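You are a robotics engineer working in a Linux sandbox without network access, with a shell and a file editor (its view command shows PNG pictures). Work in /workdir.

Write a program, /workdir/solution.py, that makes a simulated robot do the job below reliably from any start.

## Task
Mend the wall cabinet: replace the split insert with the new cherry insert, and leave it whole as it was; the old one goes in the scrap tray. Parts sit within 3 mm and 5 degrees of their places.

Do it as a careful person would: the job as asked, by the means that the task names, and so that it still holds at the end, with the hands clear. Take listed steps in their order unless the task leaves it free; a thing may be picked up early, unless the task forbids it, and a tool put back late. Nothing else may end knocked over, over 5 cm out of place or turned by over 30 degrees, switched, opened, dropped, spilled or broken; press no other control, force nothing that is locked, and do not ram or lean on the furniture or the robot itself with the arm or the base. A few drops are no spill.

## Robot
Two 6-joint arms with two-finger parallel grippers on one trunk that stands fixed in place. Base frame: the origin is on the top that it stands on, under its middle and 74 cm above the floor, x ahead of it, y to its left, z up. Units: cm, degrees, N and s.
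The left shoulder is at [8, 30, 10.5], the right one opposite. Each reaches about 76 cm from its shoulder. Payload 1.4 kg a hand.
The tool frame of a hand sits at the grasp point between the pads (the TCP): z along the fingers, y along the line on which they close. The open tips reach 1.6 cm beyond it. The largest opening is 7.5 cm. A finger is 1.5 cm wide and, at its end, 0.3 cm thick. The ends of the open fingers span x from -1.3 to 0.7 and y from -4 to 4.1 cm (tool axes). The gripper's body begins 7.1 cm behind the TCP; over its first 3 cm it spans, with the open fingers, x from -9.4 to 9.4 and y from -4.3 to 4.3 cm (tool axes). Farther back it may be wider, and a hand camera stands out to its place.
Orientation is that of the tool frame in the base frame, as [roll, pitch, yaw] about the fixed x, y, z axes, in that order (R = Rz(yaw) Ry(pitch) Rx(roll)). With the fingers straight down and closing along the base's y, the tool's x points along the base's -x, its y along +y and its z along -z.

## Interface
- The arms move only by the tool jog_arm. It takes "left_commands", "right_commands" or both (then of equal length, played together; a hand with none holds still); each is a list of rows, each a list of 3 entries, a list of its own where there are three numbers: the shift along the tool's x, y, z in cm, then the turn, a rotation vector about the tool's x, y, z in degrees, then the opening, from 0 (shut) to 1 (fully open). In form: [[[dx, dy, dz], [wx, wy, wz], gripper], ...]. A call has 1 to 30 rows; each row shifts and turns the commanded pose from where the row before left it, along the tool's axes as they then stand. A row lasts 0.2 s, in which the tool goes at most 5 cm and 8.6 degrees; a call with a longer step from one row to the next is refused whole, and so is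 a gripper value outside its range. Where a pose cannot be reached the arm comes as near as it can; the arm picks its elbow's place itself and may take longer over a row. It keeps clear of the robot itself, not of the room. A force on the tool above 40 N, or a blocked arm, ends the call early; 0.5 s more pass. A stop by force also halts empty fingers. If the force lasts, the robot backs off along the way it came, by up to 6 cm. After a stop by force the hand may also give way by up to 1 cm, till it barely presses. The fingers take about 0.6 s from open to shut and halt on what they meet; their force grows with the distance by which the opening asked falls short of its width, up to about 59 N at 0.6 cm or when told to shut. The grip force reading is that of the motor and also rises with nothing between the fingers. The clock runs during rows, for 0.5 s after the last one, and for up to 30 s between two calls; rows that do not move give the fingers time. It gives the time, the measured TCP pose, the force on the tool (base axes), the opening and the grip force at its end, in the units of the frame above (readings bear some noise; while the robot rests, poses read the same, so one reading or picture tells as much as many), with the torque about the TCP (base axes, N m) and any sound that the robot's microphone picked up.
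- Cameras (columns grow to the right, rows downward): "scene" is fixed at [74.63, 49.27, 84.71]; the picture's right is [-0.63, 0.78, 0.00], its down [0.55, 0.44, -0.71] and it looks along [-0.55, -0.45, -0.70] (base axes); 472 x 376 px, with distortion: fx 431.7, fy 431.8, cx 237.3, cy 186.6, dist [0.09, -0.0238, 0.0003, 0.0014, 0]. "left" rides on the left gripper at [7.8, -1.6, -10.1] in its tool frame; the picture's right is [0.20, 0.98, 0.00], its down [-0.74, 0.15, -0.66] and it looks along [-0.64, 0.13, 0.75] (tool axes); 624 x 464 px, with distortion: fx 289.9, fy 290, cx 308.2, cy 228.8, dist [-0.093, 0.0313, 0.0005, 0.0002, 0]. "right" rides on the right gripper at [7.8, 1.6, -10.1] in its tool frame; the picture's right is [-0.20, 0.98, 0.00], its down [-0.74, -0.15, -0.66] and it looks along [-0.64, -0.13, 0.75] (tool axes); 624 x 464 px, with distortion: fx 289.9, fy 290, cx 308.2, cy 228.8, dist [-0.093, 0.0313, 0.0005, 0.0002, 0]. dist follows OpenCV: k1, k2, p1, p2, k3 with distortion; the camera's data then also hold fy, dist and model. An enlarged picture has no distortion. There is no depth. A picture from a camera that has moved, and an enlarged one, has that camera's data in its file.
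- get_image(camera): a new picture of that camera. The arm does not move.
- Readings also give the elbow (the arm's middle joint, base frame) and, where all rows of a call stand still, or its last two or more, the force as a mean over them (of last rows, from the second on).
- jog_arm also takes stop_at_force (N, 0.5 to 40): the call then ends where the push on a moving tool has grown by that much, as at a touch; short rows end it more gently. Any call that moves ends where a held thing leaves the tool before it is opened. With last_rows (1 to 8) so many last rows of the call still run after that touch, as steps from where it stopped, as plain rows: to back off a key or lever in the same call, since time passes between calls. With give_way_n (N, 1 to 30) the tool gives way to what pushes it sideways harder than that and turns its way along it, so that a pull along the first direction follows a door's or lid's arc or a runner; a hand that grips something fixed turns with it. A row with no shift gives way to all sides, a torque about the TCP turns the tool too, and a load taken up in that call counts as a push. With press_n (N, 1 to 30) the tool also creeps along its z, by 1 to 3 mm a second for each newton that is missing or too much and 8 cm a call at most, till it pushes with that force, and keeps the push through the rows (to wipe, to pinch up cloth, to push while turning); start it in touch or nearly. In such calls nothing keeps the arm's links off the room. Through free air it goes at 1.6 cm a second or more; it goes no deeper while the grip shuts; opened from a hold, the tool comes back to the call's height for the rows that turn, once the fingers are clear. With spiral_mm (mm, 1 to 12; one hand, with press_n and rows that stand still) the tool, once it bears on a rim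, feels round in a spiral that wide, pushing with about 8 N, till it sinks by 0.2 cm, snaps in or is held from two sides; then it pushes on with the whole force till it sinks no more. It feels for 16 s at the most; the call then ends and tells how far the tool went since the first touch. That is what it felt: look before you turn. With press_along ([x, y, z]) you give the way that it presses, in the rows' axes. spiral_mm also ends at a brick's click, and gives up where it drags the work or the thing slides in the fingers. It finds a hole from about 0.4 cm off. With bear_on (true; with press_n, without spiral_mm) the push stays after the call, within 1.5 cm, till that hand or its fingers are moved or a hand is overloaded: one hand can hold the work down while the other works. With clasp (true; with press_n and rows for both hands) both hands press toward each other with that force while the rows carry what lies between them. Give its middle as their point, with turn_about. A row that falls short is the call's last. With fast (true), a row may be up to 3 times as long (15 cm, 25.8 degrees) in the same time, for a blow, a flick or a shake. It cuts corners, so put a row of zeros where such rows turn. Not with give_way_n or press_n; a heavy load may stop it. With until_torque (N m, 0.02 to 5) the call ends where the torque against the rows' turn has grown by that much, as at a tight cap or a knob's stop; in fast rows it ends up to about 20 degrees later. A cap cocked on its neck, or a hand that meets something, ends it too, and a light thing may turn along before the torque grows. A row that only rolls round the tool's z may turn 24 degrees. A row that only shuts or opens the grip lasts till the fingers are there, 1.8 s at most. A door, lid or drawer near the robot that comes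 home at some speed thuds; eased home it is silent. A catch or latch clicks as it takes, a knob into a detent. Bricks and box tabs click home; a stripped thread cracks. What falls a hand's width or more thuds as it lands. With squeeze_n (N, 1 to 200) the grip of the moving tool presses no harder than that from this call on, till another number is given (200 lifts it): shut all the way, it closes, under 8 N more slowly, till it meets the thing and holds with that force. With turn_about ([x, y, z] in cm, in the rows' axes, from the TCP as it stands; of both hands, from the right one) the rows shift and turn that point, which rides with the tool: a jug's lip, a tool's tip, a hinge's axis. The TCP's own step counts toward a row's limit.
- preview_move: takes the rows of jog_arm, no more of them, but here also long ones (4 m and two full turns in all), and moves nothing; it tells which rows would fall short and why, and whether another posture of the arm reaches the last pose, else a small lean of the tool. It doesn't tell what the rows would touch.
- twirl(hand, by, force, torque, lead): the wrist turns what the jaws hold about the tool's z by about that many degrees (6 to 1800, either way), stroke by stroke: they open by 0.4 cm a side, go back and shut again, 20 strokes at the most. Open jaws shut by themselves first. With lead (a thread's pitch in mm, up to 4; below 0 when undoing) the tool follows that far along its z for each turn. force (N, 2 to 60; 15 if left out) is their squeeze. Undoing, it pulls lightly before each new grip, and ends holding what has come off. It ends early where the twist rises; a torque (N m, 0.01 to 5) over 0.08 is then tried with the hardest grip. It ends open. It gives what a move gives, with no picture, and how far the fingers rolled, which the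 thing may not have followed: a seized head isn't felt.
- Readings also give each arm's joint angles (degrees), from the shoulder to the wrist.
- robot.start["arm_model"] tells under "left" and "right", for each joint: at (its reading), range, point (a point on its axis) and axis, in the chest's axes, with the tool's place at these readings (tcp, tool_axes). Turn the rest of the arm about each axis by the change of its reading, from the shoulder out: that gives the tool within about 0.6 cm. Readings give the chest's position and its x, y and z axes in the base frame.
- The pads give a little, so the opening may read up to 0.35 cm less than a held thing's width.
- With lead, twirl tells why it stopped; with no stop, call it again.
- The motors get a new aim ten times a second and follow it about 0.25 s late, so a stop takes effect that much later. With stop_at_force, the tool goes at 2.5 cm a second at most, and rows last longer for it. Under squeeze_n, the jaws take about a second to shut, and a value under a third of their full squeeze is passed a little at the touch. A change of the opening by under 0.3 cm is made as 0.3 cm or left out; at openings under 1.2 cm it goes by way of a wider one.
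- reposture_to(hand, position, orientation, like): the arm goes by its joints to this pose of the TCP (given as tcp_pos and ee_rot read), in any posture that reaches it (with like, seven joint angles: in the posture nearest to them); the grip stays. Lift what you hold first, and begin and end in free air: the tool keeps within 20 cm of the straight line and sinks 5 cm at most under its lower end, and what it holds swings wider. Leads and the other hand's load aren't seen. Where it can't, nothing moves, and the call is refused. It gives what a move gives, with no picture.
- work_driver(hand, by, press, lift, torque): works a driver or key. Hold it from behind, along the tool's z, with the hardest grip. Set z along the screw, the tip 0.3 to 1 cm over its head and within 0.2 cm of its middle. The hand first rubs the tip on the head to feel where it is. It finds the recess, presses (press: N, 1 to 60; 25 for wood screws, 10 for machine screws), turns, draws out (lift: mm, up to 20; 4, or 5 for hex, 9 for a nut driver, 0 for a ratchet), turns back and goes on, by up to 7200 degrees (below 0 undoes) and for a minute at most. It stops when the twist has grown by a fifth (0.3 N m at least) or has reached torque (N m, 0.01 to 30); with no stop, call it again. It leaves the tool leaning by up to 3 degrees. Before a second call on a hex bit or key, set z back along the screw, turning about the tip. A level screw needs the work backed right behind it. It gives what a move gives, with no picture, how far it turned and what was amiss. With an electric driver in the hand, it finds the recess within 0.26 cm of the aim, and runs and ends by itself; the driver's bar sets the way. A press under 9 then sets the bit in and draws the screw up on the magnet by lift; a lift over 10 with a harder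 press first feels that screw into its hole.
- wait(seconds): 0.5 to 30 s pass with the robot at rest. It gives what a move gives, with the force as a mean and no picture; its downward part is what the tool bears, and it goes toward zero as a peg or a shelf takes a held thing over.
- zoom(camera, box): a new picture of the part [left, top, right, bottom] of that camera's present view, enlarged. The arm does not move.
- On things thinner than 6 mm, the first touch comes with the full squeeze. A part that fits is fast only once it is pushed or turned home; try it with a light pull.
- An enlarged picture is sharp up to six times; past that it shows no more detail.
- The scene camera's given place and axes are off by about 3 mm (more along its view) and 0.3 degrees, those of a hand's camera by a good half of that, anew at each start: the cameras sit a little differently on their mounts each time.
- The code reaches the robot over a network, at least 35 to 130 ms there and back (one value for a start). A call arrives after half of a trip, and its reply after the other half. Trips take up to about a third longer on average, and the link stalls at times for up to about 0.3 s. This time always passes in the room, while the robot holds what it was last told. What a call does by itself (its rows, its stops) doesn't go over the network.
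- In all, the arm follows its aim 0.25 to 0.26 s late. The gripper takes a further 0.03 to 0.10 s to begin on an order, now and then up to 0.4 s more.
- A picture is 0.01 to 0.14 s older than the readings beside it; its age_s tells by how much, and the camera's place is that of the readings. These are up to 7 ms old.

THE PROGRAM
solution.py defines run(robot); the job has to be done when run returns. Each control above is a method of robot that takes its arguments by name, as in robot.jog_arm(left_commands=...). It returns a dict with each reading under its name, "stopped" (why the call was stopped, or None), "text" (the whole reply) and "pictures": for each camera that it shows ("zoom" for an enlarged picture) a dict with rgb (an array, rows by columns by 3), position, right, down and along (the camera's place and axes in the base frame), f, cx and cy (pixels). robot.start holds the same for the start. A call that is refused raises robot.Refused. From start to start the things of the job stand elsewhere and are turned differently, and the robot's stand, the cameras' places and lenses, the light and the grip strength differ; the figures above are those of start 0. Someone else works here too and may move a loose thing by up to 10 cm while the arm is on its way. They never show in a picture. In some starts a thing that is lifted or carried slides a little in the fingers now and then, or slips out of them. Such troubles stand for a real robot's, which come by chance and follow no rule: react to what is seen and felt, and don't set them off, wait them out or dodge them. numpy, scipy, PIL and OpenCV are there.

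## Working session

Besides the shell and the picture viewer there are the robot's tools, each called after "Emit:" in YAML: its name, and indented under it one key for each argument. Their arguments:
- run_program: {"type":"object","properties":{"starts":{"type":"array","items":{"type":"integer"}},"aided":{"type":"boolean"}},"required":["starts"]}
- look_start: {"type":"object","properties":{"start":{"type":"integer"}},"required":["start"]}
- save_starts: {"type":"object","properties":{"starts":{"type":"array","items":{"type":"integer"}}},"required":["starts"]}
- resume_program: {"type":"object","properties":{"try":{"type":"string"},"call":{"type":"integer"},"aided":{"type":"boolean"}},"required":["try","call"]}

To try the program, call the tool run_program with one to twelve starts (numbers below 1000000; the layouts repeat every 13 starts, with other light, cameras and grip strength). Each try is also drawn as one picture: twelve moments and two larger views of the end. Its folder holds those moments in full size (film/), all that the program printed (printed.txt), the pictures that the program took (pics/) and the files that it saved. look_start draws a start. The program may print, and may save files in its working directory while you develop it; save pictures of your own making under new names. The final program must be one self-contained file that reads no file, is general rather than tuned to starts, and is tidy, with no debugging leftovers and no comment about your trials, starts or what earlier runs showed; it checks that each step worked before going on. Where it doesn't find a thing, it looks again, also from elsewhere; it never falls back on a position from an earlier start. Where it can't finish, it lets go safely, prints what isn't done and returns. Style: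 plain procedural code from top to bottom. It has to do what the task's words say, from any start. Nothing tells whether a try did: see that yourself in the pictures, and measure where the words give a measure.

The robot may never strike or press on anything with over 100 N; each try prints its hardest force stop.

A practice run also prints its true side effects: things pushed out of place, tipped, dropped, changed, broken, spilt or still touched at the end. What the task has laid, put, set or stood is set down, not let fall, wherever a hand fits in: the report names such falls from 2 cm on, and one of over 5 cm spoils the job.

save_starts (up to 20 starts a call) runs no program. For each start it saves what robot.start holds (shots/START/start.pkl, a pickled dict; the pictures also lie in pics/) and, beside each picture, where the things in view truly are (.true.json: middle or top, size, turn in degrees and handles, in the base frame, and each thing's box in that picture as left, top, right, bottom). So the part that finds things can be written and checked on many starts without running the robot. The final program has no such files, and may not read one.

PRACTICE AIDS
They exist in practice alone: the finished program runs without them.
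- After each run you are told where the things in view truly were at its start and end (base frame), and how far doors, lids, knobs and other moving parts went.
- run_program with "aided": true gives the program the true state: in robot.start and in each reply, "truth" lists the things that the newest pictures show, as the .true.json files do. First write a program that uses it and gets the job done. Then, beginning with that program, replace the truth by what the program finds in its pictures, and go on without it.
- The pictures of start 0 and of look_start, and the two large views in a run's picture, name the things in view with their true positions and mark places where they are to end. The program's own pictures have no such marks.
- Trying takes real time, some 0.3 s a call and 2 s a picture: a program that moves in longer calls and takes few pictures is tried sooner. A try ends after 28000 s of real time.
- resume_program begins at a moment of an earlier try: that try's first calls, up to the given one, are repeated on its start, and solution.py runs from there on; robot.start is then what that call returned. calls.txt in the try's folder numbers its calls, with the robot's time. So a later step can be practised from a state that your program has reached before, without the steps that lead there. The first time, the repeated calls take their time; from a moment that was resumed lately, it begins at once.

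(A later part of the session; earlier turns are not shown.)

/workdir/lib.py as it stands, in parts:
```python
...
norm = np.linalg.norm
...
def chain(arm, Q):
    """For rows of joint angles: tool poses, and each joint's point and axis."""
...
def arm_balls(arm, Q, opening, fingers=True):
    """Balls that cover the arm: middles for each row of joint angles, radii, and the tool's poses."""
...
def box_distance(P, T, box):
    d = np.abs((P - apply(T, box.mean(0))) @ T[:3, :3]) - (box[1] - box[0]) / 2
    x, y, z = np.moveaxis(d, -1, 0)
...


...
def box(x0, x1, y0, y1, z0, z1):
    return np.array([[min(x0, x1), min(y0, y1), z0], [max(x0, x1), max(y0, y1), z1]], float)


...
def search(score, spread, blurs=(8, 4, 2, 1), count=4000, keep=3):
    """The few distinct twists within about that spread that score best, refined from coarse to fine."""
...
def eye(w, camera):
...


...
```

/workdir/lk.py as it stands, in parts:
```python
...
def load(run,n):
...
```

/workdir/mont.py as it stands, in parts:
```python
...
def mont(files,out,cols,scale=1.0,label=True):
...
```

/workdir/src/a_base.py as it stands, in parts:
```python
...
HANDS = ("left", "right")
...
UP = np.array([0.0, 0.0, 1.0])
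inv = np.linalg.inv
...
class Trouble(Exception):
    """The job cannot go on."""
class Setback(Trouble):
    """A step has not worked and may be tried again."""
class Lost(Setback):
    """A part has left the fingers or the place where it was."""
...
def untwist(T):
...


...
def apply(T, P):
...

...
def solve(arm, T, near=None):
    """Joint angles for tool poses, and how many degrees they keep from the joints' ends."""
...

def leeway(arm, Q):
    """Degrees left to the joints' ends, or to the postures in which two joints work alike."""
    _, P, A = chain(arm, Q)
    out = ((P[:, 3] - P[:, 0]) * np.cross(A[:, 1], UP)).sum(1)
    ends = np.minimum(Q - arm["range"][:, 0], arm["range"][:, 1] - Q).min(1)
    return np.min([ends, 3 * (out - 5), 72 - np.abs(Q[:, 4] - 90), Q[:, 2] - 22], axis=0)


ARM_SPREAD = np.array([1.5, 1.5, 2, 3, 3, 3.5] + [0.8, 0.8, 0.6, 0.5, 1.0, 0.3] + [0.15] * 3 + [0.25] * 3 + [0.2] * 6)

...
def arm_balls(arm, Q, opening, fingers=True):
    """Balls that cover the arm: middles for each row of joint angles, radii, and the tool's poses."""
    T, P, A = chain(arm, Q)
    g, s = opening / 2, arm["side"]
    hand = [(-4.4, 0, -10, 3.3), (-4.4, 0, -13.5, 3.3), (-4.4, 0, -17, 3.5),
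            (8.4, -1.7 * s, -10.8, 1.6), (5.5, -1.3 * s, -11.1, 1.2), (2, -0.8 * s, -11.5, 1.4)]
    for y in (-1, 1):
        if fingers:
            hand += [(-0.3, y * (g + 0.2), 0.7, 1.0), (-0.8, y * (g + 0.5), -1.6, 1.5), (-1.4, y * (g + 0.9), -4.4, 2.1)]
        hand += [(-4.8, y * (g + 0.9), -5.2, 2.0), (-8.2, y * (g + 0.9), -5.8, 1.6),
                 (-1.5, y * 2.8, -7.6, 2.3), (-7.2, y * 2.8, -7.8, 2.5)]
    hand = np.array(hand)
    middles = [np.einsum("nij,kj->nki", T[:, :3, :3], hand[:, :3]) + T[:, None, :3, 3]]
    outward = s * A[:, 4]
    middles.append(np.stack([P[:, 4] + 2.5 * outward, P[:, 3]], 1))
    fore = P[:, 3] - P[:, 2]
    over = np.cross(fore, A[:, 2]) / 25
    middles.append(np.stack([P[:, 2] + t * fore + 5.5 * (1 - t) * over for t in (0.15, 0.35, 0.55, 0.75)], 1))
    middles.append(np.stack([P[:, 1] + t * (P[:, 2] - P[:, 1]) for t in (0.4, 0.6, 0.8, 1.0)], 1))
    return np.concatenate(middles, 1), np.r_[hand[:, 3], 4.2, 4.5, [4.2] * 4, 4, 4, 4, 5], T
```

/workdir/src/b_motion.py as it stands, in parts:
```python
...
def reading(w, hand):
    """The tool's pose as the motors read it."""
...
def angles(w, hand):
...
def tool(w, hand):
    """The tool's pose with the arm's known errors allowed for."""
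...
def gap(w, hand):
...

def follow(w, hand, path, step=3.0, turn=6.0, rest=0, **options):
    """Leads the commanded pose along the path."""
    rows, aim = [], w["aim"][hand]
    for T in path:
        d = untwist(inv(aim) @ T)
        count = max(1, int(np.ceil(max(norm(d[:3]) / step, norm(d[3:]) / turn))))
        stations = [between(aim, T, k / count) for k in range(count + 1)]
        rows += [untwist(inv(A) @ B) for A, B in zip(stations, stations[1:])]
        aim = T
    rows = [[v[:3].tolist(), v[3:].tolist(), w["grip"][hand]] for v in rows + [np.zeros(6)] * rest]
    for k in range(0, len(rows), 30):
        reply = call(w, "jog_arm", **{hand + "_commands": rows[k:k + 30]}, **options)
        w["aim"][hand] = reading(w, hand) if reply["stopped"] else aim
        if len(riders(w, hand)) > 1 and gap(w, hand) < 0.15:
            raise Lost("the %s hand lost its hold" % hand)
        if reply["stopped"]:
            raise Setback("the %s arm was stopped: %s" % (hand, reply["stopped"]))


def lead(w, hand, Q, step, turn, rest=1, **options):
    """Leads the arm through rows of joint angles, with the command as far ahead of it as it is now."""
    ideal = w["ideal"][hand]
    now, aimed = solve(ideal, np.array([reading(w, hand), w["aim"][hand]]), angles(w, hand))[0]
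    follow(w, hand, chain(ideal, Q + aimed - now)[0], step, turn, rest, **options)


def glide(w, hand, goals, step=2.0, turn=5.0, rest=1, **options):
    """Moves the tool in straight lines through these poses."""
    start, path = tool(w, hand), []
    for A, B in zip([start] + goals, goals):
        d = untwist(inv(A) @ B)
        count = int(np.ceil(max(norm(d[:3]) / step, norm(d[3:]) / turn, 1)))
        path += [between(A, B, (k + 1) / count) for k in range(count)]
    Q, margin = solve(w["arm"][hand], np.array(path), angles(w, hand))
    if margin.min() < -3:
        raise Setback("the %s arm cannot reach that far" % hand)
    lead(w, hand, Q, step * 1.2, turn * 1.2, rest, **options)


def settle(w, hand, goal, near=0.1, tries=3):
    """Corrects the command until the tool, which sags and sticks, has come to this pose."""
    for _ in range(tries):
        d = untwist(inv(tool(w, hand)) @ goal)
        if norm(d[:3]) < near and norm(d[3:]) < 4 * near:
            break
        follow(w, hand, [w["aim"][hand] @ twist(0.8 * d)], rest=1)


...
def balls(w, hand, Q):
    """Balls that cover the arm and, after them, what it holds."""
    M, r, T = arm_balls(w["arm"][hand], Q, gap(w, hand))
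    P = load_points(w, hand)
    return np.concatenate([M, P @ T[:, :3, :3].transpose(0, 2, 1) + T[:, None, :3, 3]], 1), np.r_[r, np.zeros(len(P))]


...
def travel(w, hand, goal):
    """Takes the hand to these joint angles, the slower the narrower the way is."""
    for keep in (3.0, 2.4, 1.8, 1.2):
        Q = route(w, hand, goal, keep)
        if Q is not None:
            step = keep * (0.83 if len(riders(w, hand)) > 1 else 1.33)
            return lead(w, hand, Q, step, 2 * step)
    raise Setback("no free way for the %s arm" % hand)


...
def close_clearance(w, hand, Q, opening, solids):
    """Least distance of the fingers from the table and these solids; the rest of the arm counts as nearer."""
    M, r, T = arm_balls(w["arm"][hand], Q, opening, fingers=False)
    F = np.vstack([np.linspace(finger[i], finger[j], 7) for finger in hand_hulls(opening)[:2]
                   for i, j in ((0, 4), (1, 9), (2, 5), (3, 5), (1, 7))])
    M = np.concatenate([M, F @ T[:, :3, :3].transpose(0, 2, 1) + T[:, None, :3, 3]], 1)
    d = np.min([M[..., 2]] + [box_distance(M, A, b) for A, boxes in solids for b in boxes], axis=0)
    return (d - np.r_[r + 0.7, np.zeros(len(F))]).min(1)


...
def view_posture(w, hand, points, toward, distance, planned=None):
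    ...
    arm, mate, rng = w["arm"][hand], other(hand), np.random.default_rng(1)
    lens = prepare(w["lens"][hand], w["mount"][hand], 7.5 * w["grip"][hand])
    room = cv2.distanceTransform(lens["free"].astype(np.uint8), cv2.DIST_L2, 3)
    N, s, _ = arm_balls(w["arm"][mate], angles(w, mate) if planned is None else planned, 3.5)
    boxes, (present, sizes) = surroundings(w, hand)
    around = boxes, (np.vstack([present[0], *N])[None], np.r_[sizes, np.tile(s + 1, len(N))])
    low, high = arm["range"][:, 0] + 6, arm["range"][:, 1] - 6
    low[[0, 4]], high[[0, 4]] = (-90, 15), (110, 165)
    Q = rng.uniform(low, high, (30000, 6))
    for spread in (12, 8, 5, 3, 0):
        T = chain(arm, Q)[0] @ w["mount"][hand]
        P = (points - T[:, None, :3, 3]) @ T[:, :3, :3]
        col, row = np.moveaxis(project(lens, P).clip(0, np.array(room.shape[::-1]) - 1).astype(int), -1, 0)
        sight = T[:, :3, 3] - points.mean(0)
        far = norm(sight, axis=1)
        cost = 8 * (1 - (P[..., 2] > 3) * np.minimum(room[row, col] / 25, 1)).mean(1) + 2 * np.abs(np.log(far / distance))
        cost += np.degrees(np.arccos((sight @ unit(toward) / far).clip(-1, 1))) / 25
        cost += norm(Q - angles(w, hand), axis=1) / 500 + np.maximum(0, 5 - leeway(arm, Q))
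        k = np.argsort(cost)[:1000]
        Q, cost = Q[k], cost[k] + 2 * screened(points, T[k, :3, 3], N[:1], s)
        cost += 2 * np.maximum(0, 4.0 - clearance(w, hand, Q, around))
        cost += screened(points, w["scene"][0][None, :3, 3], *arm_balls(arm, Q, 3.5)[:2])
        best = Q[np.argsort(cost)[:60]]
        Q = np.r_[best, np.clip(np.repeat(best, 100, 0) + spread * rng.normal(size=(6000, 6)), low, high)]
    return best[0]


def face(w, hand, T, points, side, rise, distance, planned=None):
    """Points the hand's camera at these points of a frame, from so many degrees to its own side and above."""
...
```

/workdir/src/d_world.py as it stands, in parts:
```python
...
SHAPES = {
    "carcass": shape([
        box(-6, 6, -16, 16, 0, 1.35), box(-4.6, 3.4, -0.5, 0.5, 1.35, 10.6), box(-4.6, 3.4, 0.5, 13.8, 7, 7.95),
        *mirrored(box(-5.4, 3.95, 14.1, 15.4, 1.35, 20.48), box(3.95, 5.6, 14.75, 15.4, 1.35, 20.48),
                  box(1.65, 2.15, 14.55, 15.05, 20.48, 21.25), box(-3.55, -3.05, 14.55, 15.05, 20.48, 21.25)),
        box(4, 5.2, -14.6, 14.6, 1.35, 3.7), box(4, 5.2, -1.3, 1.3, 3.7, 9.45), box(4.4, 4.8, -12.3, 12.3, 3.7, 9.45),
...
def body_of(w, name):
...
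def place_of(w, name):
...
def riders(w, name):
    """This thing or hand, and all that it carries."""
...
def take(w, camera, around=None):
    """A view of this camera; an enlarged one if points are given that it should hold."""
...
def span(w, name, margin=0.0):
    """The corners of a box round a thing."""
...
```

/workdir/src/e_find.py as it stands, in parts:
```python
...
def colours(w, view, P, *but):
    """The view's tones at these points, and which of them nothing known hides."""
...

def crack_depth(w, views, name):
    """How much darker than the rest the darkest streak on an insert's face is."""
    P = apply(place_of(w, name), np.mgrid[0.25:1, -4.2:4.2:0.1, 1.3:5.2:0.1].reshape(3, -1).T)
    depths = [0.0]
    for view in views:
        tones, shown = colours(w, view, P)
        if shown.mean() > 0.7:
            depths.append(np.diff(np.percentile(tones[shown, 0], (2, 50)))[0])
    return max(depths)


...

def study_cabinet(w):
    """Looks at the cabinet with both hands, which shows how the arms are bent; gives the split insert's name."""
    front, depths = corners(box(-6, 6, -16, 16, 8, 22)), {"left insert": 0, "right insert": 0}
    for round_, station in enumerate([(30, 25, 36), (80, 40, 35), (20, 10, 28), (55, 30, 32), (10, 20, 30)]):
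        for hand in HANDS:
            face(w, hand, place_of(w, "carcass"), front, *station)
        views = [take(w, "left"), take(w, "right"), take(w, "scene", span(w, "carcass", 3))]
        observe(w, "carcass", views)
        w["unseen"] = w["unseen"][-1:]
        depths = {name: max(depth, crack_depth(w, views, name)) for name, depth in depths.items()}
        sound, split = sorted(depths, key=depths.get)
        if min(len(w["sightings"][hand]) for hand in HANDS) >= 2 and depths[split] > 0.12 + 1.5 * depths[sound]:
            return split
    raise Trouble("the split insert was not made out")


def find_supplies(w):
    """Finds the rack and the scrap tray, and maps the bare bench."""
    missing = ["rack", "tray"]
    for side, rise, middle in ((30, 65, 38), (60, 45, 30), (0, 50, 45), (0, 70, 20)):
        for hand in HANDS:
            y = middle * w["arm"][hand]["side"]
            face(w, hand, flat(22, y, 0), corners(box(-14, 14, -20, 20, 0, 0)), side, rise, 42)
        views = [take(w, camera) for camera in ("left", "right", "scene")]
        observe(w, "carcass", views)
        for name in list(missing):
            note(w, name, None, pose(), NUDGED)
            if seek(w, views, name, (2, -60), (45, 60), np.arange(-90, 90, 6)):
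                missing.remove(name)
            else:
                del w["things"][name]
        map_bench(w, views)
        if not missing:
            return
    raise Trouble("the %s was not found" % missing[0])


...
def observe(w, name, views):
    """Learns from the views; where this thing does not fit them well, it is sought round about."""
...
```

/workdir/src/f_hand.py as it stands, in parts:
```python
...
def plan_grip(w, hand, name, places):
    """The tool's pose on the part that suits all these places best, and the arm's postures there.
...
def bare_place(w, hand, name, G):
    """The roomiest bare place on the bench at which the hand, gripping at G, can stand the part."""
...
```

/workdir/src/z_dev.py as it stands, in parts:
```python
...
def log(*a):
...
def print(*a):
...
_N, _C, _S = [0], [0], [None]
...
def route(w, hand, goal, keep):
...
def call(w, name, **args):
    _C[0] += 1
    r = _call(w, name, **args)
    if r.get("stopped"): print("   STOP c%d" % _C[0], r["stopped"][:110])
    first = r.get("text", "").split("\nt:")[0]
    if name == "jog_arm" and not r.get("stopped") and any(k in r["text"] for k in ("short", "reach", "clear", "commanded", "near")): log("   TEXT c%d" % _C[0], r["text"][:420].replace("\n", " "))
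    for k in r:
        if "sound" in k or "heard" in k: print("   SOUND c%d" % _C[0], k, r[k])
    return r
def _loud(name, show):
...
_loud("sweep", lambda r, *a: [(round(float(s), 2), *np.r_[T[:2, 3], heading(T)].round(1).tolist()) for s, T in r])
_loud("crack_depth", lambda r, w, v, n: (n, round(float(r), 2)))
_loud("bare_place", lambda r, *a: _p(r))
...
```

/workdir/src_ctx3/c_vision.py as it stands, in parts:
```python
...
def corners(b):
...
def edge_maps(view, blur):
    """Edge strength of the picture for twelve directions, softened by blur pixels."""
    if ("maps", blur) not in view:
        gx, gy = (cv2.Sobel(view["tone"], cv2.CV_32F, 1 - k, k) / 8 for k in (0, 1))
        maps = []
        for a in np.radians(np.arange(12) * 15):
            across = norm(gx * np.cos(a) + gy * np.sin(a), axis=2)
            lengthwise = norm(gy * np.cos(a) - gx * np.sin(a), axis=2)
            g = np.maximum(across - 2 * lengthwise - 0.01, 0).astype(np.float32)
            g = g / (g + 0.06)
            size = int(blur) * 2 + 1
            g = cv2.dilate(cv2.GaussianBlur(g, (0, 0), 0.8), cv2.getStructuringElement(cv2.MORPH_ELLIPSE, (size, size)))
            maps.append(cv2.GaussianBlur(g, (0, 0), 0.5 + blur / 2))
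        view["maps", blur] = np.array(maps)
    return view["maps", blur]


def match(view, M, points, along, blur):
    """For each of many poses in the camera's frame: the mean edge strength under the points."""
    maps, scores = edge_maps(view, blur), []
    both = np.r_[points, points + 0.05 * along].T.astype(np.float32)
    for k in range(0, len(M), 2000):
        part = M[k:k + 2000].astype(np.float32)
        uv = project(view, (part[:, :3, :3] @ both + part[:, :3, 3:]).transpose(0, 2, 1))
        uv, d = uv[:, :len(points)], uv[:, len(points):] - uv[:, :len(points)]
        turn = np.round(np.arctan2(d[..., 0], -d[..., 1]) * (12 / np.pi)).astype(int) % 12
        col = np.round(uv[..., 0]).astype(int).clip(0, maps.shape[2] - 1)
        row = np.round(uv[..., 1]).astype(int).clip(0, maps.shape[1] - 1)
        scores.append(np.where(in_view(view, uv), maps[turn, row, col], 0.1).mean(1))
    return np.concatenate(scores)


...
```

```bash
cd /workdir && cat > t_self.py <<'E'
import pickle,re,numpy as np,lib as S
np.set_printoptions(precision=1,suppress=True,linewidth=200)
out,ideal,_=pickle.load(open('runs/020_start13/probe.pkl','rb'))
good=[];bad=[]
for h,Q,t in out:
    m=re.search(r"\(row (\d+): the arm would meet the robot's body",t)
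    k=int(m.group(1))-1 if m else (30 if 'every' in t else 0)
    good+=[(h,q) for q in Q[:k]]
    if m: bad.append((h,Q[k]))
def feats(h,q):
    T,P,A=S.chain(ideal[h],q);s=np.array([1,ideal[h]['side'],1]);return T[0,:3,3]*s,P[0,2]*s,P[0,3]*s,P[0,4]*s
if __name__=='__main__':
    print(ideal['left']['point'])
    for h,q in sorted(bad,key=lambda b:b[1][2])[::2]: print(h[0],q,*feats(h,q)[:3])
E
python3 t_self.py | sed 's/  */ /g'
```

```text
[[ 6. 30. 6.4]
 [ 8. 30. 10.5]
 [19.2 29.9 34.4]
 [44.4 29.7 35.6]
 [48.2 29.7 28.2]
 [44.2 29.7 24.7]]
r [101.5 31.2 102.1 17.8 139.3 -88.7] [ 12.3 -16.9 7.6] [ 2.9 14.7 33.1] [-1.5 -6.9 20.7]
l [ 75.3 -9.7 106.7 78.2 41.1 84.1] [-3. 3.4 24.5] [ 5.4 32.3 36.5] [11.7 8.1 39.5]
r [ 81.7 1.4 116.6 -18.2 47.6 60.9] [ -1.6 -15.1 25.7] [ 6.4 27.4 36.9] [ 9.9 3.2 30.7]
r [ 95.2 -12.3 123.9 -17.6 86.5 84.6] [ -3.4 -14.3 30.8] [ 6.3 33.6 36.3] [ 4.1 8.7 32.8]
r [-41.7 44.1 124.6 81.4 98.6 2.3] [ 9.8 36.5 2.6] [21.2 43.6 29.5] [29.2 50.7 6.6]
l [-64.7 17.9 127.7 77.3 88.4 -14.7] [ 9.4 38.8 4.1] [10.3 39.1 35.6] [18.4 56.1 18.8]
r [ 62.6 -20.1 128.8 83. 40.2 -30.8] [ 0.8 15.7 14.4] [ 2.8 36.3 35.3] [14.3 14. 33.1]
r [ 64. -22.4 130.9 79.3 43.4 -50.6] [ 2.2 15.5 12.1] [ 2.5 37.3 34.9] [13.5 14.7 32.8]
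r [ 81. -26.1 131.3 14.3 54.1 112.6] [-1.8 -4.1 25.9] [ 4.5 39.5 34.2] [ 8.4 14.6 33.6]
l [-39.8 2.8 132.6 84.1 110.6 16. ] [ 8.1 37.8 8.3] [ 8.5 32.1 36.9] [25. 45.8 23.6]
r [ 10.3 -6.1 132.7 82.5 48.9 -57.6] [13.9 20.3 8.6] [ 5.2 30.2 36.8] [28.1 26. 27. ]
r [ 45.8 -33. 133.3 77.6 78. -5. ] [10.2 21.2 10.3] [-2.6 38.9 32.7] [14.9 20.8 34.1]
r [-13.9 6.6 134.1 78.4 111.4 62.1] [13.5 34.4 4. ] [10.9 31.2 36.7] [30.5 36.1 21.6]
l [ 75.2 4.1 134.4 67.4 78.3 -5.8] [ 5.8 19.3 3. ] [ 7. 26.2 36.8] [12.3 6.2 22.5]
l [ 30.3 13.6 134.7 67.1 67.8 -55. ] [13.3 22.3 0.2] [13.1 25.8 36.2] [28.6 16.8 18.5]
r [ 45.8 0.7 136.1 82.1 70.9 34.7] [ 5. 19.8 8.1] [ 7.6 28.3 36.9] [22.4 13.2 23.2]
l [ 35.3 15. 136.4 67.9 63.2 -71.2] [11.5 21.4 -0.4] [13.2 24.9 36. ] [27.1 15.1 17.4]
l [ 87.5 -42.1 137.3 12.7 49.9 -56.3] [-0.6 -0.2 24.6] [ 5.3 45.7 30.1] [ 6.4 20.8 33.9]
l [-33.6 -8.7 137.9 74.4 107.8 -62.5] [ 9.6 42.9 6.4] [ 4.3 28.9 36.6] [23.3 41.5 25.8]
r [-55.1 -10.1 138.2 79.2 103.8 -48.4] [ 4.3 40.1 7.2] [ 4.5 27.9 36.5] [17.6 46.7 26.1]
r [ 29.1 -0.8 138.3 55.4 45.6 -13.6] [12.9 13.7 4.3] [ 7.4 29.2 36.9] [25.8 19. 22.9]
r [ 72.9 -13.5 138.7 81.4 114.3 -42.1] [17.1 26.3 9.3] [ 4.8 34. 36.2] [11.7 11.6 27. ]
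l [ -3.9 -33.3 138.8 76.7 60.5 8.1] [14.1 21.8 10.4] [-6.5 29.1 32.6] [18.7 30.9 31.8]
r [-34.4 -30.5 139.3 57.8 86.5 5.1] [19.2 37.3 6.7] [-3.4 23.6 33.3] [17.3 37.8 31.1]
r [ 69.9 29.1 140.3 14.9 39.7 75.2] [-0.7 3.1 -4. ] [11.1 16.1 33.6] [14.7 6.3 10.6]
r [-81.8 7.8 140.6 80.9 52.2 83.4] [20.9 37.6 7.7] [ 6.8 35.5 36.7] [ 9.4 53.3 18.9]
r [ 74.7 -0.7 141. -4.7 45.4 -79.5] [ 7.5 -7.9 5.4] [ 6.4 28.4 36.9] [11.8 8.8 21.9]
l [ 72.1 -32.9 141.5 74.2 59.3 -85.9] [ 5. 17.8 6.6] [ 2.2 41.7 32.7] [ 9.9 17.8 30.5]
l [-47.2 10. 141.9 68.1 85. 49. ] [13.5 31.1 1.4] [10.5 34.8 36.5] [21.9 47.2 17.7]
r [-44.9 10.7 142.6 65.5 83.1 43. ] [13.8 30.7 0.9] [10.9 34.9 36.5] [22.5 46.4 17.3]
l [ 83.2 6.9 143.3 51.8 109.5 -69.8] [16.9 18.2 -1.1] [ 6.6 24.9 36.7] [ 8.7 7.6 18.4]
r [-43.8 -23.7 143.6 63.3 44.2 -8.3] [21.3 28.8 8.5] [-0.2 24. 34.7] [17.3 40.8 27.7]
l [ 18.3 4.9 145.2 66. 116.1 -35.8] [15. 37.2 3.5] [10. 28.6 36.8] [26.6 23.2 18.6]
r [ 56.5 -36.6 150.5 51.7 72.7 -47.8] [12.3 17.1 3. ] [-1.6 41.5 31.7] [12.1 20.8 27.3]
l [ 24.5 -13.7 152.4 31.4 36. -14.5] [14.6 12. 3.2] [ 2.1 31.7 36.2] [20.9 23.2 21.7]
r [-19.6 -37.1 153.2 60.9 66.2 82.7] [20.2 23.7 5.3] [-7.1 25.3 31.6] [16.1 33.6 26.2]
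r [ -76.3 -29.4 153.7 78.5 148.9 -104.8] [-7.8 42.6 12.9] [ 3.4 19.4 33.5] [ 9. 42.3 24.7]
l [ 39.9 -1.7 155.9 61.5 128.5 -46. ] [17.3 37.3 4.2] [ 6.9 29.2 36.9] [19.3 18.9 17.4]
l [ 87.8 29.4 158. -20.5 32.3 -95.5] [ -4.8 6.9 -10.9] [ 6.6 15. 33.5] [ 6.7 12.2 8.4]
l [ 46.4 -46.2 160.1 59.5 33. 18.1] [-0.9 16. 8.7] [-5.8 42.3 28.8] [11.4 24.4 24.3]
l [-69.5 -51.1 161.3 13. 143.2 11.3] [ 0.8 52.5 10.8] [-0.5 12.6 27.1] [ 8.3 36.1 24.2]
r [ 47.4 5.1 162.8 17.5 153.7 -18.1] [24.1 33.2 1. ] [ 8.9 26.8 36.8] [16.4 18.7 14.1]
l [-62.2 -55.8 164.3 4.9 145.5 0.4] [ 2.8 53.2 12.5] [-3.3 12.5 25.4] [ 8.5 34.7 23.3]
l [100.9 -5.5 165.1 32.4 157.7 77.5] [17.8 18.5 -1.2] [ 6.1 30.5 36.8] [ 3.4 16.6 15.9]
```

```bash
cd /workdir && cat > t_self2.py <<'E'
from t_self import *
def seg(M,a,b):
    d=b-a;t=(((M-a)@d)/(d@d)).clip(0,1);return S.norm(M-a-t[:,None]*d,axis=1)
def f(h,q):
    M,r,T=S.arm_balls(ideal[h],q,7.5);M=M[0];_,P,A=S.chain(ideal[h],q);P=P[0];n=len(r)-10
    foot=P[0]*(1,1,0);sg=ideal[h]['side']
    return [(seg(M[:n],foot,foot+(0,0,6))-r[:n]).min(),(S.norm(M[:n]-P[1],axis=1)-r[:n]).min(),(seg(M[:n],P[1],P[2])-r[:n]).min(),
      (S.box_distance(M,np.eye(4),S.box(-8,2,-4,4,0,80))-r).min()]
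G=np.array([f(*g) for g in good]);B=np.array([f(*b) for b in bad])
print('good min',np.percentile(G,[0,.1,.5,2],axis=0))
k=B[:,3]>0
for b,(h,q) in sorted(zip(B[k].tolist(),[x for x,kk in zip(bad,k) if kk]),key=lambda x:-min(x[0][:3]))[:22]: print(np.array(b),q)
print(np.sort(B[~k,3]))
for q in([-48.5,-27.3,134.4,63.4,44,-41.5],[-44.9,-32.7,133.5,64.6,53.5,-36],[-9.8,-5.3,118.8,73.5,51.3,-99.8],[3.3,-.4,122.9,61.3,50.9,-90.9]): print(np.array(f('left',np.array(q))))
E
python3 t_self2.py| sed 's/  */ /g'
```

```text
good min [[ 3.1 3.9 3.7 -6.7]
 [ 5. 5.1 4.3 -4.2]
 [ 7.4 6.3 5.5 -1. ]
 [10.5 8.7 7.8 4.6]]
[19.1 19.8 19.5 1.1] [ 87.4 37.2 150.2 -22.9 61.7 64.5]
[21.3 18.7 18.6 1.8] [ 86.1 5.9 150.8 -14.7 101.6 -74. ]
[17.5 14.7 14.7 1.6] [ 65.2 -4.8 156.5 -1.5 57. 58.5]
[20.1 16.6 13. 0.4] [ 78.9 21.6 105.2 65.6 77.1 -6.3]
[10.3 10.1 10.1 29.3] [-68.6 28.8 134.1 51.8 73.9 -45.4]
[ 9.7 10.3 10.3 2.9] [ 83.2 6.9 143.3 51.8 109.5 -69.8]
[9.7 9.8 9.8 6.5] [ 65.2 4.8 137.9 56.7 84.7 53.2]
[10.4 9.3 9.3 3.6] [-69.5 -51.1 161.3 13. 143.2 11.3]
[10.4 9.2 9.2 3.5] [-62.2 -55.8 164.3 4.9 145.5 0.4]
[ 8.6 8.5 8.4 14.7] [ 30.3 13.6 134.7 67.1 67.8 -55. ]
[9. 8.1 8.1 3.3] [ 82.2 0.2 138.1 66.5 138.4 60.6]
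[10.4 7.9 7.9 5. ] [-62.8 -49.3 161.7 36.1 108.4 -62.1]
[ 7.6 7.7 7.7 12.7] [ 35.3 15. 136.4 67.9 63.2 -71.2]
[8.5 7.5 7.5 5.5] [ 95.1 -51.2 162.8 9.9 140.2 -9.9]
[ 7.1 7.5 7.5 18.2] [-56.7 -11.9 152.7 20.8 95.5 -1.8]
[7.9 6.8 6.8 3.7] [100.9 -5.5 165.1 32.4 157.7 77.5]
[ 6.6 6.6 6.6 23. ] [-57.5 -0.4 140.9 62.7 78.9 -71.1]
[ 6. 9.9 9.9 25.6] [-86.1 7. 158.1 32.9 115.7 98.8]
[8.2 5.8 5.8 6.4] [ 82.3 -57.5 160.4 53.6 130.6 107. ]
[ 6.4 5.7 5.7 23.6] [-13.9 6.6 134.1 78.4 111.4 62.1]
[7.5 5.5 5.5 8.7] [ 56.5 -36.6 150.5 51.7 72.7 -47.8]
[7. 5.4 5.4 7.4] [ 44.3 -34.1 153.5 73.9 37.3 36.9]
[-6.4 -6.1 -5. -4.9 -4.5 -4.4 -4.2 -3.9 -3.9 -3.4 -2.8 -2.6 -1.4 -0.9 -0.8 -0.6 -0.1]
[ 9.5 4.9 4.9 13.4]
[10. 5.2 4.8 12.3]
[18.1 14.9 14.8 21.2]
[18.9 16.5 16.5 21.5]
```

```bash
cd /workdir && cat > t_self3.py <<'E'
from t_self import *
def seg(M,a,b):
    d=b-a;t=(((M-a)@d)/(d@d)).clip(0,1);return S.norm(M-a-t[:,None]*d,axis=1)
def f(h,q):
    M,r,T=S.arm_balls(ideal[h],q,7.5);M=M[0];_,P,A=S.chain(ideal[h],q);P=P[0];n=len(r)-10
    foot=P[0]*(1,1,0)
    d=np.array([seg(M[:n],foot,foot+(0,0,6))-r[:n],seg(M[:n],P[1],P[2])-r[:n]])
    i,j=np.unravel_index(d.argmin(),d.shape)
    return [d.min(),i,j,(S.box_distance(M,np.eye(4),S.box(-8,2,-4,4,0,80))-r).min(),(M[:,2]-r).min()]
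G=np.array([f(*g) for g in good]);B=np.array([f(*b) for b in bad])
k=(B[:,3]>1)&(B[:,4]>0)
for b,(h,q) in sorted(zip(B[k].tolist(),[x for x,kk in zip(bad,k) if kk]),key=lambda x:-x[0][0])[:16]: print(np.array(b),q)
print(np.sort(B[k,0]))
g=(G[:,3]>1)&(G[:,4]>0);print(np.sort(G[g,0])[:150:5])
E
python3 t_self3.py| sed 's/  */ /g'
```

```text
[9.3 1. 3. 3.6 4.6] [-69.5 -51.1 161.3 13. 143.2 11.3]
[9.2 1. 3. 3.5 5.1] [-62.2 -55.8 164.3 4.9 145.5 0.4]
[8.1 1. 3. 3.3 0.1] [ 82.2 0.2 138.1 66.5 138.4 60.6]
[7.9 1. 2. 5. 0.3] [-62.8 -49.3 161.7 36.1 108.4 -62.1]
[7.5 1. 3. 5.5 5.4] [ 95.1 -51.2 162.8 9.9 140.2 -9.9]
[5.8 1. 1. 6.4 1.2] [ 82.3 -57.5 160.4 53.6 130.6 107. ]
[5.5 1. 3. 8.7 1.5] [ 56.5 -36.6 150.5 51.7 72.7 -47.8]
[ 5.4 1. 19. 7.4 5.7] [ 44.3 -34.1 153.5 73.9 37.3 36.9]
[ 5.4 1. 8. 20. 3.8] [-33.6 -8.7 137.9 74.4 107.8 -62.5]
[ 5.3 1. 18. 8.3 4. ] [ 46.4 -46.2 160.1 59.5 33. 18.1]
[ 5. 1. 8. 20.9 0.3] [ 18.3 4.9 145.2 66. 116.1 -35.8]
[ 4.8 1. 19. 10.4 5.9] [ -76.3 -29.4 153.7 78.5 148.9 -104.8]
[ 4.8 1. 12. 16.3 3.1] [-19.6 -37.1 153.2 60.9 66.2 82.7]
[ 4.8 1. 15. 18.4 6.9] [ -3.9 -33.3 138.8 76.7 60.5 8.1]
[ 4.6 1. 3. 10.5 0. ] [ 29.1 -0.8 138.3 55.4 45.6 -13.6]
[ 4.5 1. 14. 22.4 1.6] [-27.9 -0.6 133.1 79.9 77.9 -57.3]
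[3. 3. 3.1 3.1 3.2 3.3 3.3 3.4 3.4 3.4 3.5 3.5 3.6 3.6 3.7 3.7 3.8 4. 4. 4. 4.1 4.1 4.3 4.3 4.4 4.4 4.4 4.5 4.5 4.6 4.8 4.8 4.8 5. 5.3 5.4 5.4 5.5 5.8 7.5 7.9 8.1 9.2 9.3]
[3.7 4. 4.3 4.3 4.6 4.7 4.9 5. 5.1 5.2 5.3 5.4 5.5 5.6 5.7 5.7 5.8 5.9 5.9 6.1 6.2 6.3 6.3 6.4 6.5 6.5 6.5 6.6 6.7 6.8]
```

```bash
cd /workdir && cat > ed.py <<'E'
def sub(p,old,new,cnt=1):
    s=open(p).read(); assert s.count(old)>=1,(p,old); open(p,'w').write(s.replace(old,new) if cnt==0 else s.replace(old,new,cnt))
def between(p,a,b,new):
    s=open(p).read(); i=s.index(a); j=s.index(b,i) if b else len(s); open(p,'w').write(s[:i]+new+s[j:])
A,B,C,D,E,F,G,Z=['src/'+n for n in('a_base.py','b_motion.py','c_vision.py','d_world.py','e_find.py','f_hand.py','g_job.py','z_dev.py')]
E
python3 - <<'E'
from ed import *
between(A,'def leeway(','ARM_SPREAD =','''def hand_balls(side, opening, fingers=True):
    """Balls that cover the hand and its camera, as rows of x, y, z in the tool's frame and radius."""
    g = opening / 2
    rows = [(-4.4, 0, -10, 3.3), (-4.4, 0, -13.5, 3.3), (-4.4, 0, -17, 3.5),
            (8.4, -1.7 * side, -10.8, 1.6), (5.5, -1.3 * side, -11.1, 1.2), (2, -0.8 * side, -11.5, 1.4)]
    for y in (-1, 1):
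        if fingers:
            rows += [(-0.3, y * (g + 0.2), 0.7, 1.0), (-0.8, y * (g + 0.5), -1.6, 1.5), (-1.4, y * (g + 0.9), -4.4, 2.1)]
        rows += [(-4.8, y * (g + 0.9), -5.2, 2.0), (-8.2, y * (g + 0.9), -5.8, 1.6),
                 (-1.5, y * 2.8, -7.6, 2.3), (-7.2, y * 2.8, -7.8, 2.5)]
    return np.array(rows)


def placed(T, P):
    """The points in each of these poses."""
    return P @ T[:, :3, :3].transpose(0, 2, 1) + T[:, None, :3, 3]


def leeway(arm, Q):
    """Degrees left to the joints' ends, to postures in which two joints work alike, or till the arm meets itself."""
    T, P, A = chain(arm, Q)
    out = ((P[:, 3] - P[:, 0]) * np.cross(A[:, 1], UP)).sum(1)
    ends = np.minimum(Q - arm["range"][:, 0], arm["range"][:, 1] - Q).min(1)
    hand, upper = hand_balls(arm["side"], 7.5), (P[:, 2] - P[:, 1])[:, None]
    M = placed(T, hand[:, :3]) - P[:, None, 1]
    t = ((M * upper).sum(2) / (upper * upper).sum(2)).clip(0, 1)
    apart = (norm(M - t[..., None] * upper, axis=2) - hand[:, 3]).min(1)
    return np.min([ends, 3 * (out - 5), 72 - np.abs(Q[:, 4] - 90), 67 - np.abs(Q[:, 2] - 89), 4 * (apart - 5.8)], axis=0)


''')
between(A,'    g, s = opening / 2, arm["side"]','    middles.append(np.stack([P[:, 4]','''    hand = hand_balls(arm["side"], opening, fingers)
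    middles, outward = [placed(T, hand[:, :3])], arm["side"] * A[:, 4]
''')
sub(B,'P @ T[:, :3, :3].transpose(0, 2, 1) + T[:, None, :3, 3]','placed(T, P)')
sub(B,'F @ T[:, :3, :3].transpose(0, 2, 1) + T[:, None, :3, 3]','placed(T, F)')
between(B,'def follow(','def settle(','''def follow(w, hand, path, step=3.0, turn=6.0, rest=0, **options):
    """Leads the commanded pose along the path, and tells whether the arm could keep to it."""
    rows, aim = [], w["aim"][hand]
    for T in path:
        d = untwist(inv(aim) @ T)
        count = max(1, int(np.ceil(max(norm(d[:3]) / step, norm(d[3:]) / turn))))
        stations = [between(aim, T, k / count) for k in range(count + 1)]
        rows += [untwist(inv(A) @ B) for A, B in zip(stations, stations[1:])]
        aim = T
    rows = [[v[:3].tolist(), v[3:].tolist(), w["grip"][hand]] for v in rows + [np.zeros(6)] * rest]
    for k in range(0, len(rows), 30):
        reply = call(w, "jog_arm", **{hand + "_commands": rows[k:k + 30]}, **options)
        short = "out of reach" in reply["text"]
        w["aim"][hand] = reading(w, hand) if reply["stopped"] or short else aim
        if len(riders(w, hand)) > 1 and gap(w, hand) < 0.15:
            raise Lost("the %s hand lost its hold" % hand)
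        if reply["stopped"]:
            raise Setback("the %s arm was stopped" % hand)
        if short:
            return False
    return True


def lead(w, hand, Q, step, turn):
    """Leads the arm through rows of joint angles, with the command as far ahead of it as it is now."""
    ideal = w["ideal"][hand]
    now, aimed = solve(ideal, np.array([reading(w, hand), w["aim"][hand]]), angles(w, hand))[0]
    return follow(w, hand, chain(ideal, Q + aimed - now)[0], step, turn, 1)


def glide(w, hand, goals, step=2.0, turn=5.0):
    """Moves the tool in straight lines through these poses."""
    start, path = tool(w, hand), []
    for A, B in zip([start] + goals, goals):
        d = untwist(inv(A) @ B)
        count = int(np.ceil(max(norm(d[:3]) / step, norm(d[3:]) / turn, 1)))
        path += [between(A, B, (k + 1) / count) for k in range(count)]
    Q, margin = solve(w["arm"][hand], np.array(path), angles(w, hand))
    kept = margin.min() > -3 and lead(w, hand, Q, step * 1.2, turn * 1.2)
    if not kept and norm(tool(w, hand)[:3, 3] - goals[-1][:3, 3]) > 0.6:
        raise Setback("the %s arm cannot reach that far" % hand)


''')
sub(B,'''    for keep in (3.0, 2.4, 1.8, 1.2):
        Q = route(w, hand, goal, keep)
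        if Q is not None:
            step = keep * (0.83 if len(riders(w, hand)) > 1 else 1.33)
            return lead(w, hand, Q, step, 2 * step)
''','''    for keep in (3.0, 2.5, 2.0, 1.6, 1.2):
        Q, step = route(w, hand, goal, keep), keep * (0.83 if len(riders(w, hand)) > 1 else 1.33)
        if Q is not None and (lead(w, hand, Q, step, 2 * step) or np.abs(angles(w, hand) - goal).max() < 3):
            return
''')
sub(B,'''    Q = rng.uniform(low, high, (30000, 6))
''','''    Q = rng.uniform(low, high, (30000, 6))
''')
sub(B,'''        cost += norm(Q - angles(w, hand), axis=1) / 500 + np.maximum(0, 5 - leeway(arm, Q))
        k = np.argsort(cost)[:1000]
''','''        cost += norm(Q - angles(w, hand), axis=1) / 500
        k = np.argsort(cost)[:5000]
        cost[k] += np.maximum(0, 5 - leeway(arm, Q[k]))
        k = k[np.argsort(cost[k])[:1000]]
''')
sub(C,'''        view["maps", blur] = np.array(maps)
''','''        view["maps", blur] = np.array(maps)
''')
sub(C,'maps.append(cv2.GaussianBlur(g, (0, 0), 0.5 + blur / 2))','maps.append((255 * cv2.GaussianBlur(g, (0, 0), 0.5 + blur / 2)).astype(np.uint8))')
sub(C,'maps[turn, row, col], 0.1)','maps[turn, row, col] / 255, 0.1)')
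sub(C,'range(0, len(M), 2000)','range(0, len(M), 500)');sub(C,'M[k:k + 2000]','M[k:k + 500]')
# crack: the median over the views
between(E,'def crack_depth(','BENCH =','''def crack_depths(w, views, name):
    """For each view that shows an insert's face: how much darker than the rest its darkest streak is."""
    P = apply(place_of(w, name), np.mgrid[0.25:1, -4.2:4.2:0.1, 1.3:5.2:0.1].reshape(3, -1).T)
    faces = [colours(w, view, P) for view in views]
    return [np.diff(np.percentile(tones[shown, 0], (2, 50)))[0] for tones, shown in faces if shown.mean() > 0.7]


''')
between(E,'def study_cabinet(','def find_supplies(','''def study_cabinet(w):
    """Looks at the cabinet with both hands, which shows how the arms are bent; gives the split insert's name."""
    front, depths = corners(box(-6, 6, -16, 16, 8, 22)), {"left insert": [], "right insert": []}
    for station in ((30, 25, 36), (80, 40, 35), (20, 10, 28), (55, 30, 32), (10, 20, 30)):
        for hand in HANDS:
            face(w, hand, place_of(w, "carcass"), front, *station)
        views = [take(w, "left"), take(w, "right"), take(w, "scene", span(w, "carcass", 3))]
        observe(w, "carcass", views)
        w["unseen"] = w["unseen"][-1:]
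        for name in depths:
            depths[name] += crack_depths(w, views, name)
        if min(len(found) for found in (*depths.values(), *w["sightings"].values())) >= 2:
            (low, _), (high, split) = sorted((np.median(found), name) for name, found in depths.items())
            if high > 0.12 + 1.5 * low:
                return split
    raise Trouble("the split insert was not made out")


''')
sub(Z,'_loud("crack_depth", lambda r, w, v, n: (n, round(float(r), 2)))','_loud("crack_depths", lambda r, w, v, n: (n, np.array(r)))')
sub(Z,'any(k in r["text"] for k in ("short", "reach", "clear", "commanded", "near")): log("   TEXT c%d" % _C[0], r["text"][:420].replace("\\n", " "))','"out of reach" in r["text"]: log("   SHORT c%d" % _C[0], r["text"].split("arm can:")[1][:110].replace("\\n", " "))')
sub(Z,'''    first = r.get("text", "").split("\\nt:")[0]\n''','')
E
./mk.sh src/z_dev.py; cat > t_bare.py <<'E'
import pickle,sys,numpy as np,lib as S,cv2
from mont import mont
ims=[]
for r in sys.argv[1:]:
    w,_,_=pickle.load(open(f'runs/{r}/cp_1.pkl','rb'))
    im=np.zeros(w['bare'].shape+(3,),np.uint8);im[w['bare']]=200
    for n in w['things']: im[S.box_distance(S.BENCH,S.place_of(w,n),S.body_of(w,n)['bounds'])<.5]=(0,200,0)
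    try:
        T=S.bare_place(w,'right','board',S.plan_grip(w,'right','board',[S.place_of(w,'board')])[0]);im[S.box_distance(S.BENCH,T,S.SHAPES['board']['bounds'])<.5]//=np.array([1,3,3],np.uint8)
    except S.Setback as e: print(r,e)
    im=cv2.resize(im[::-1,::-1],None,fx=3,fy=3,interpolation=0);cv2.putText(im,r,(3,14),0,.5,(0,255,255));ims.append(im)
mont(ims,'v/m.png',3)
E
python3 t_bare.py 018_start20{0,1,2,3,4,5,6,7,8} 018_start21{0,1}
```

```text
018_start211 there is no bare place for the board
```

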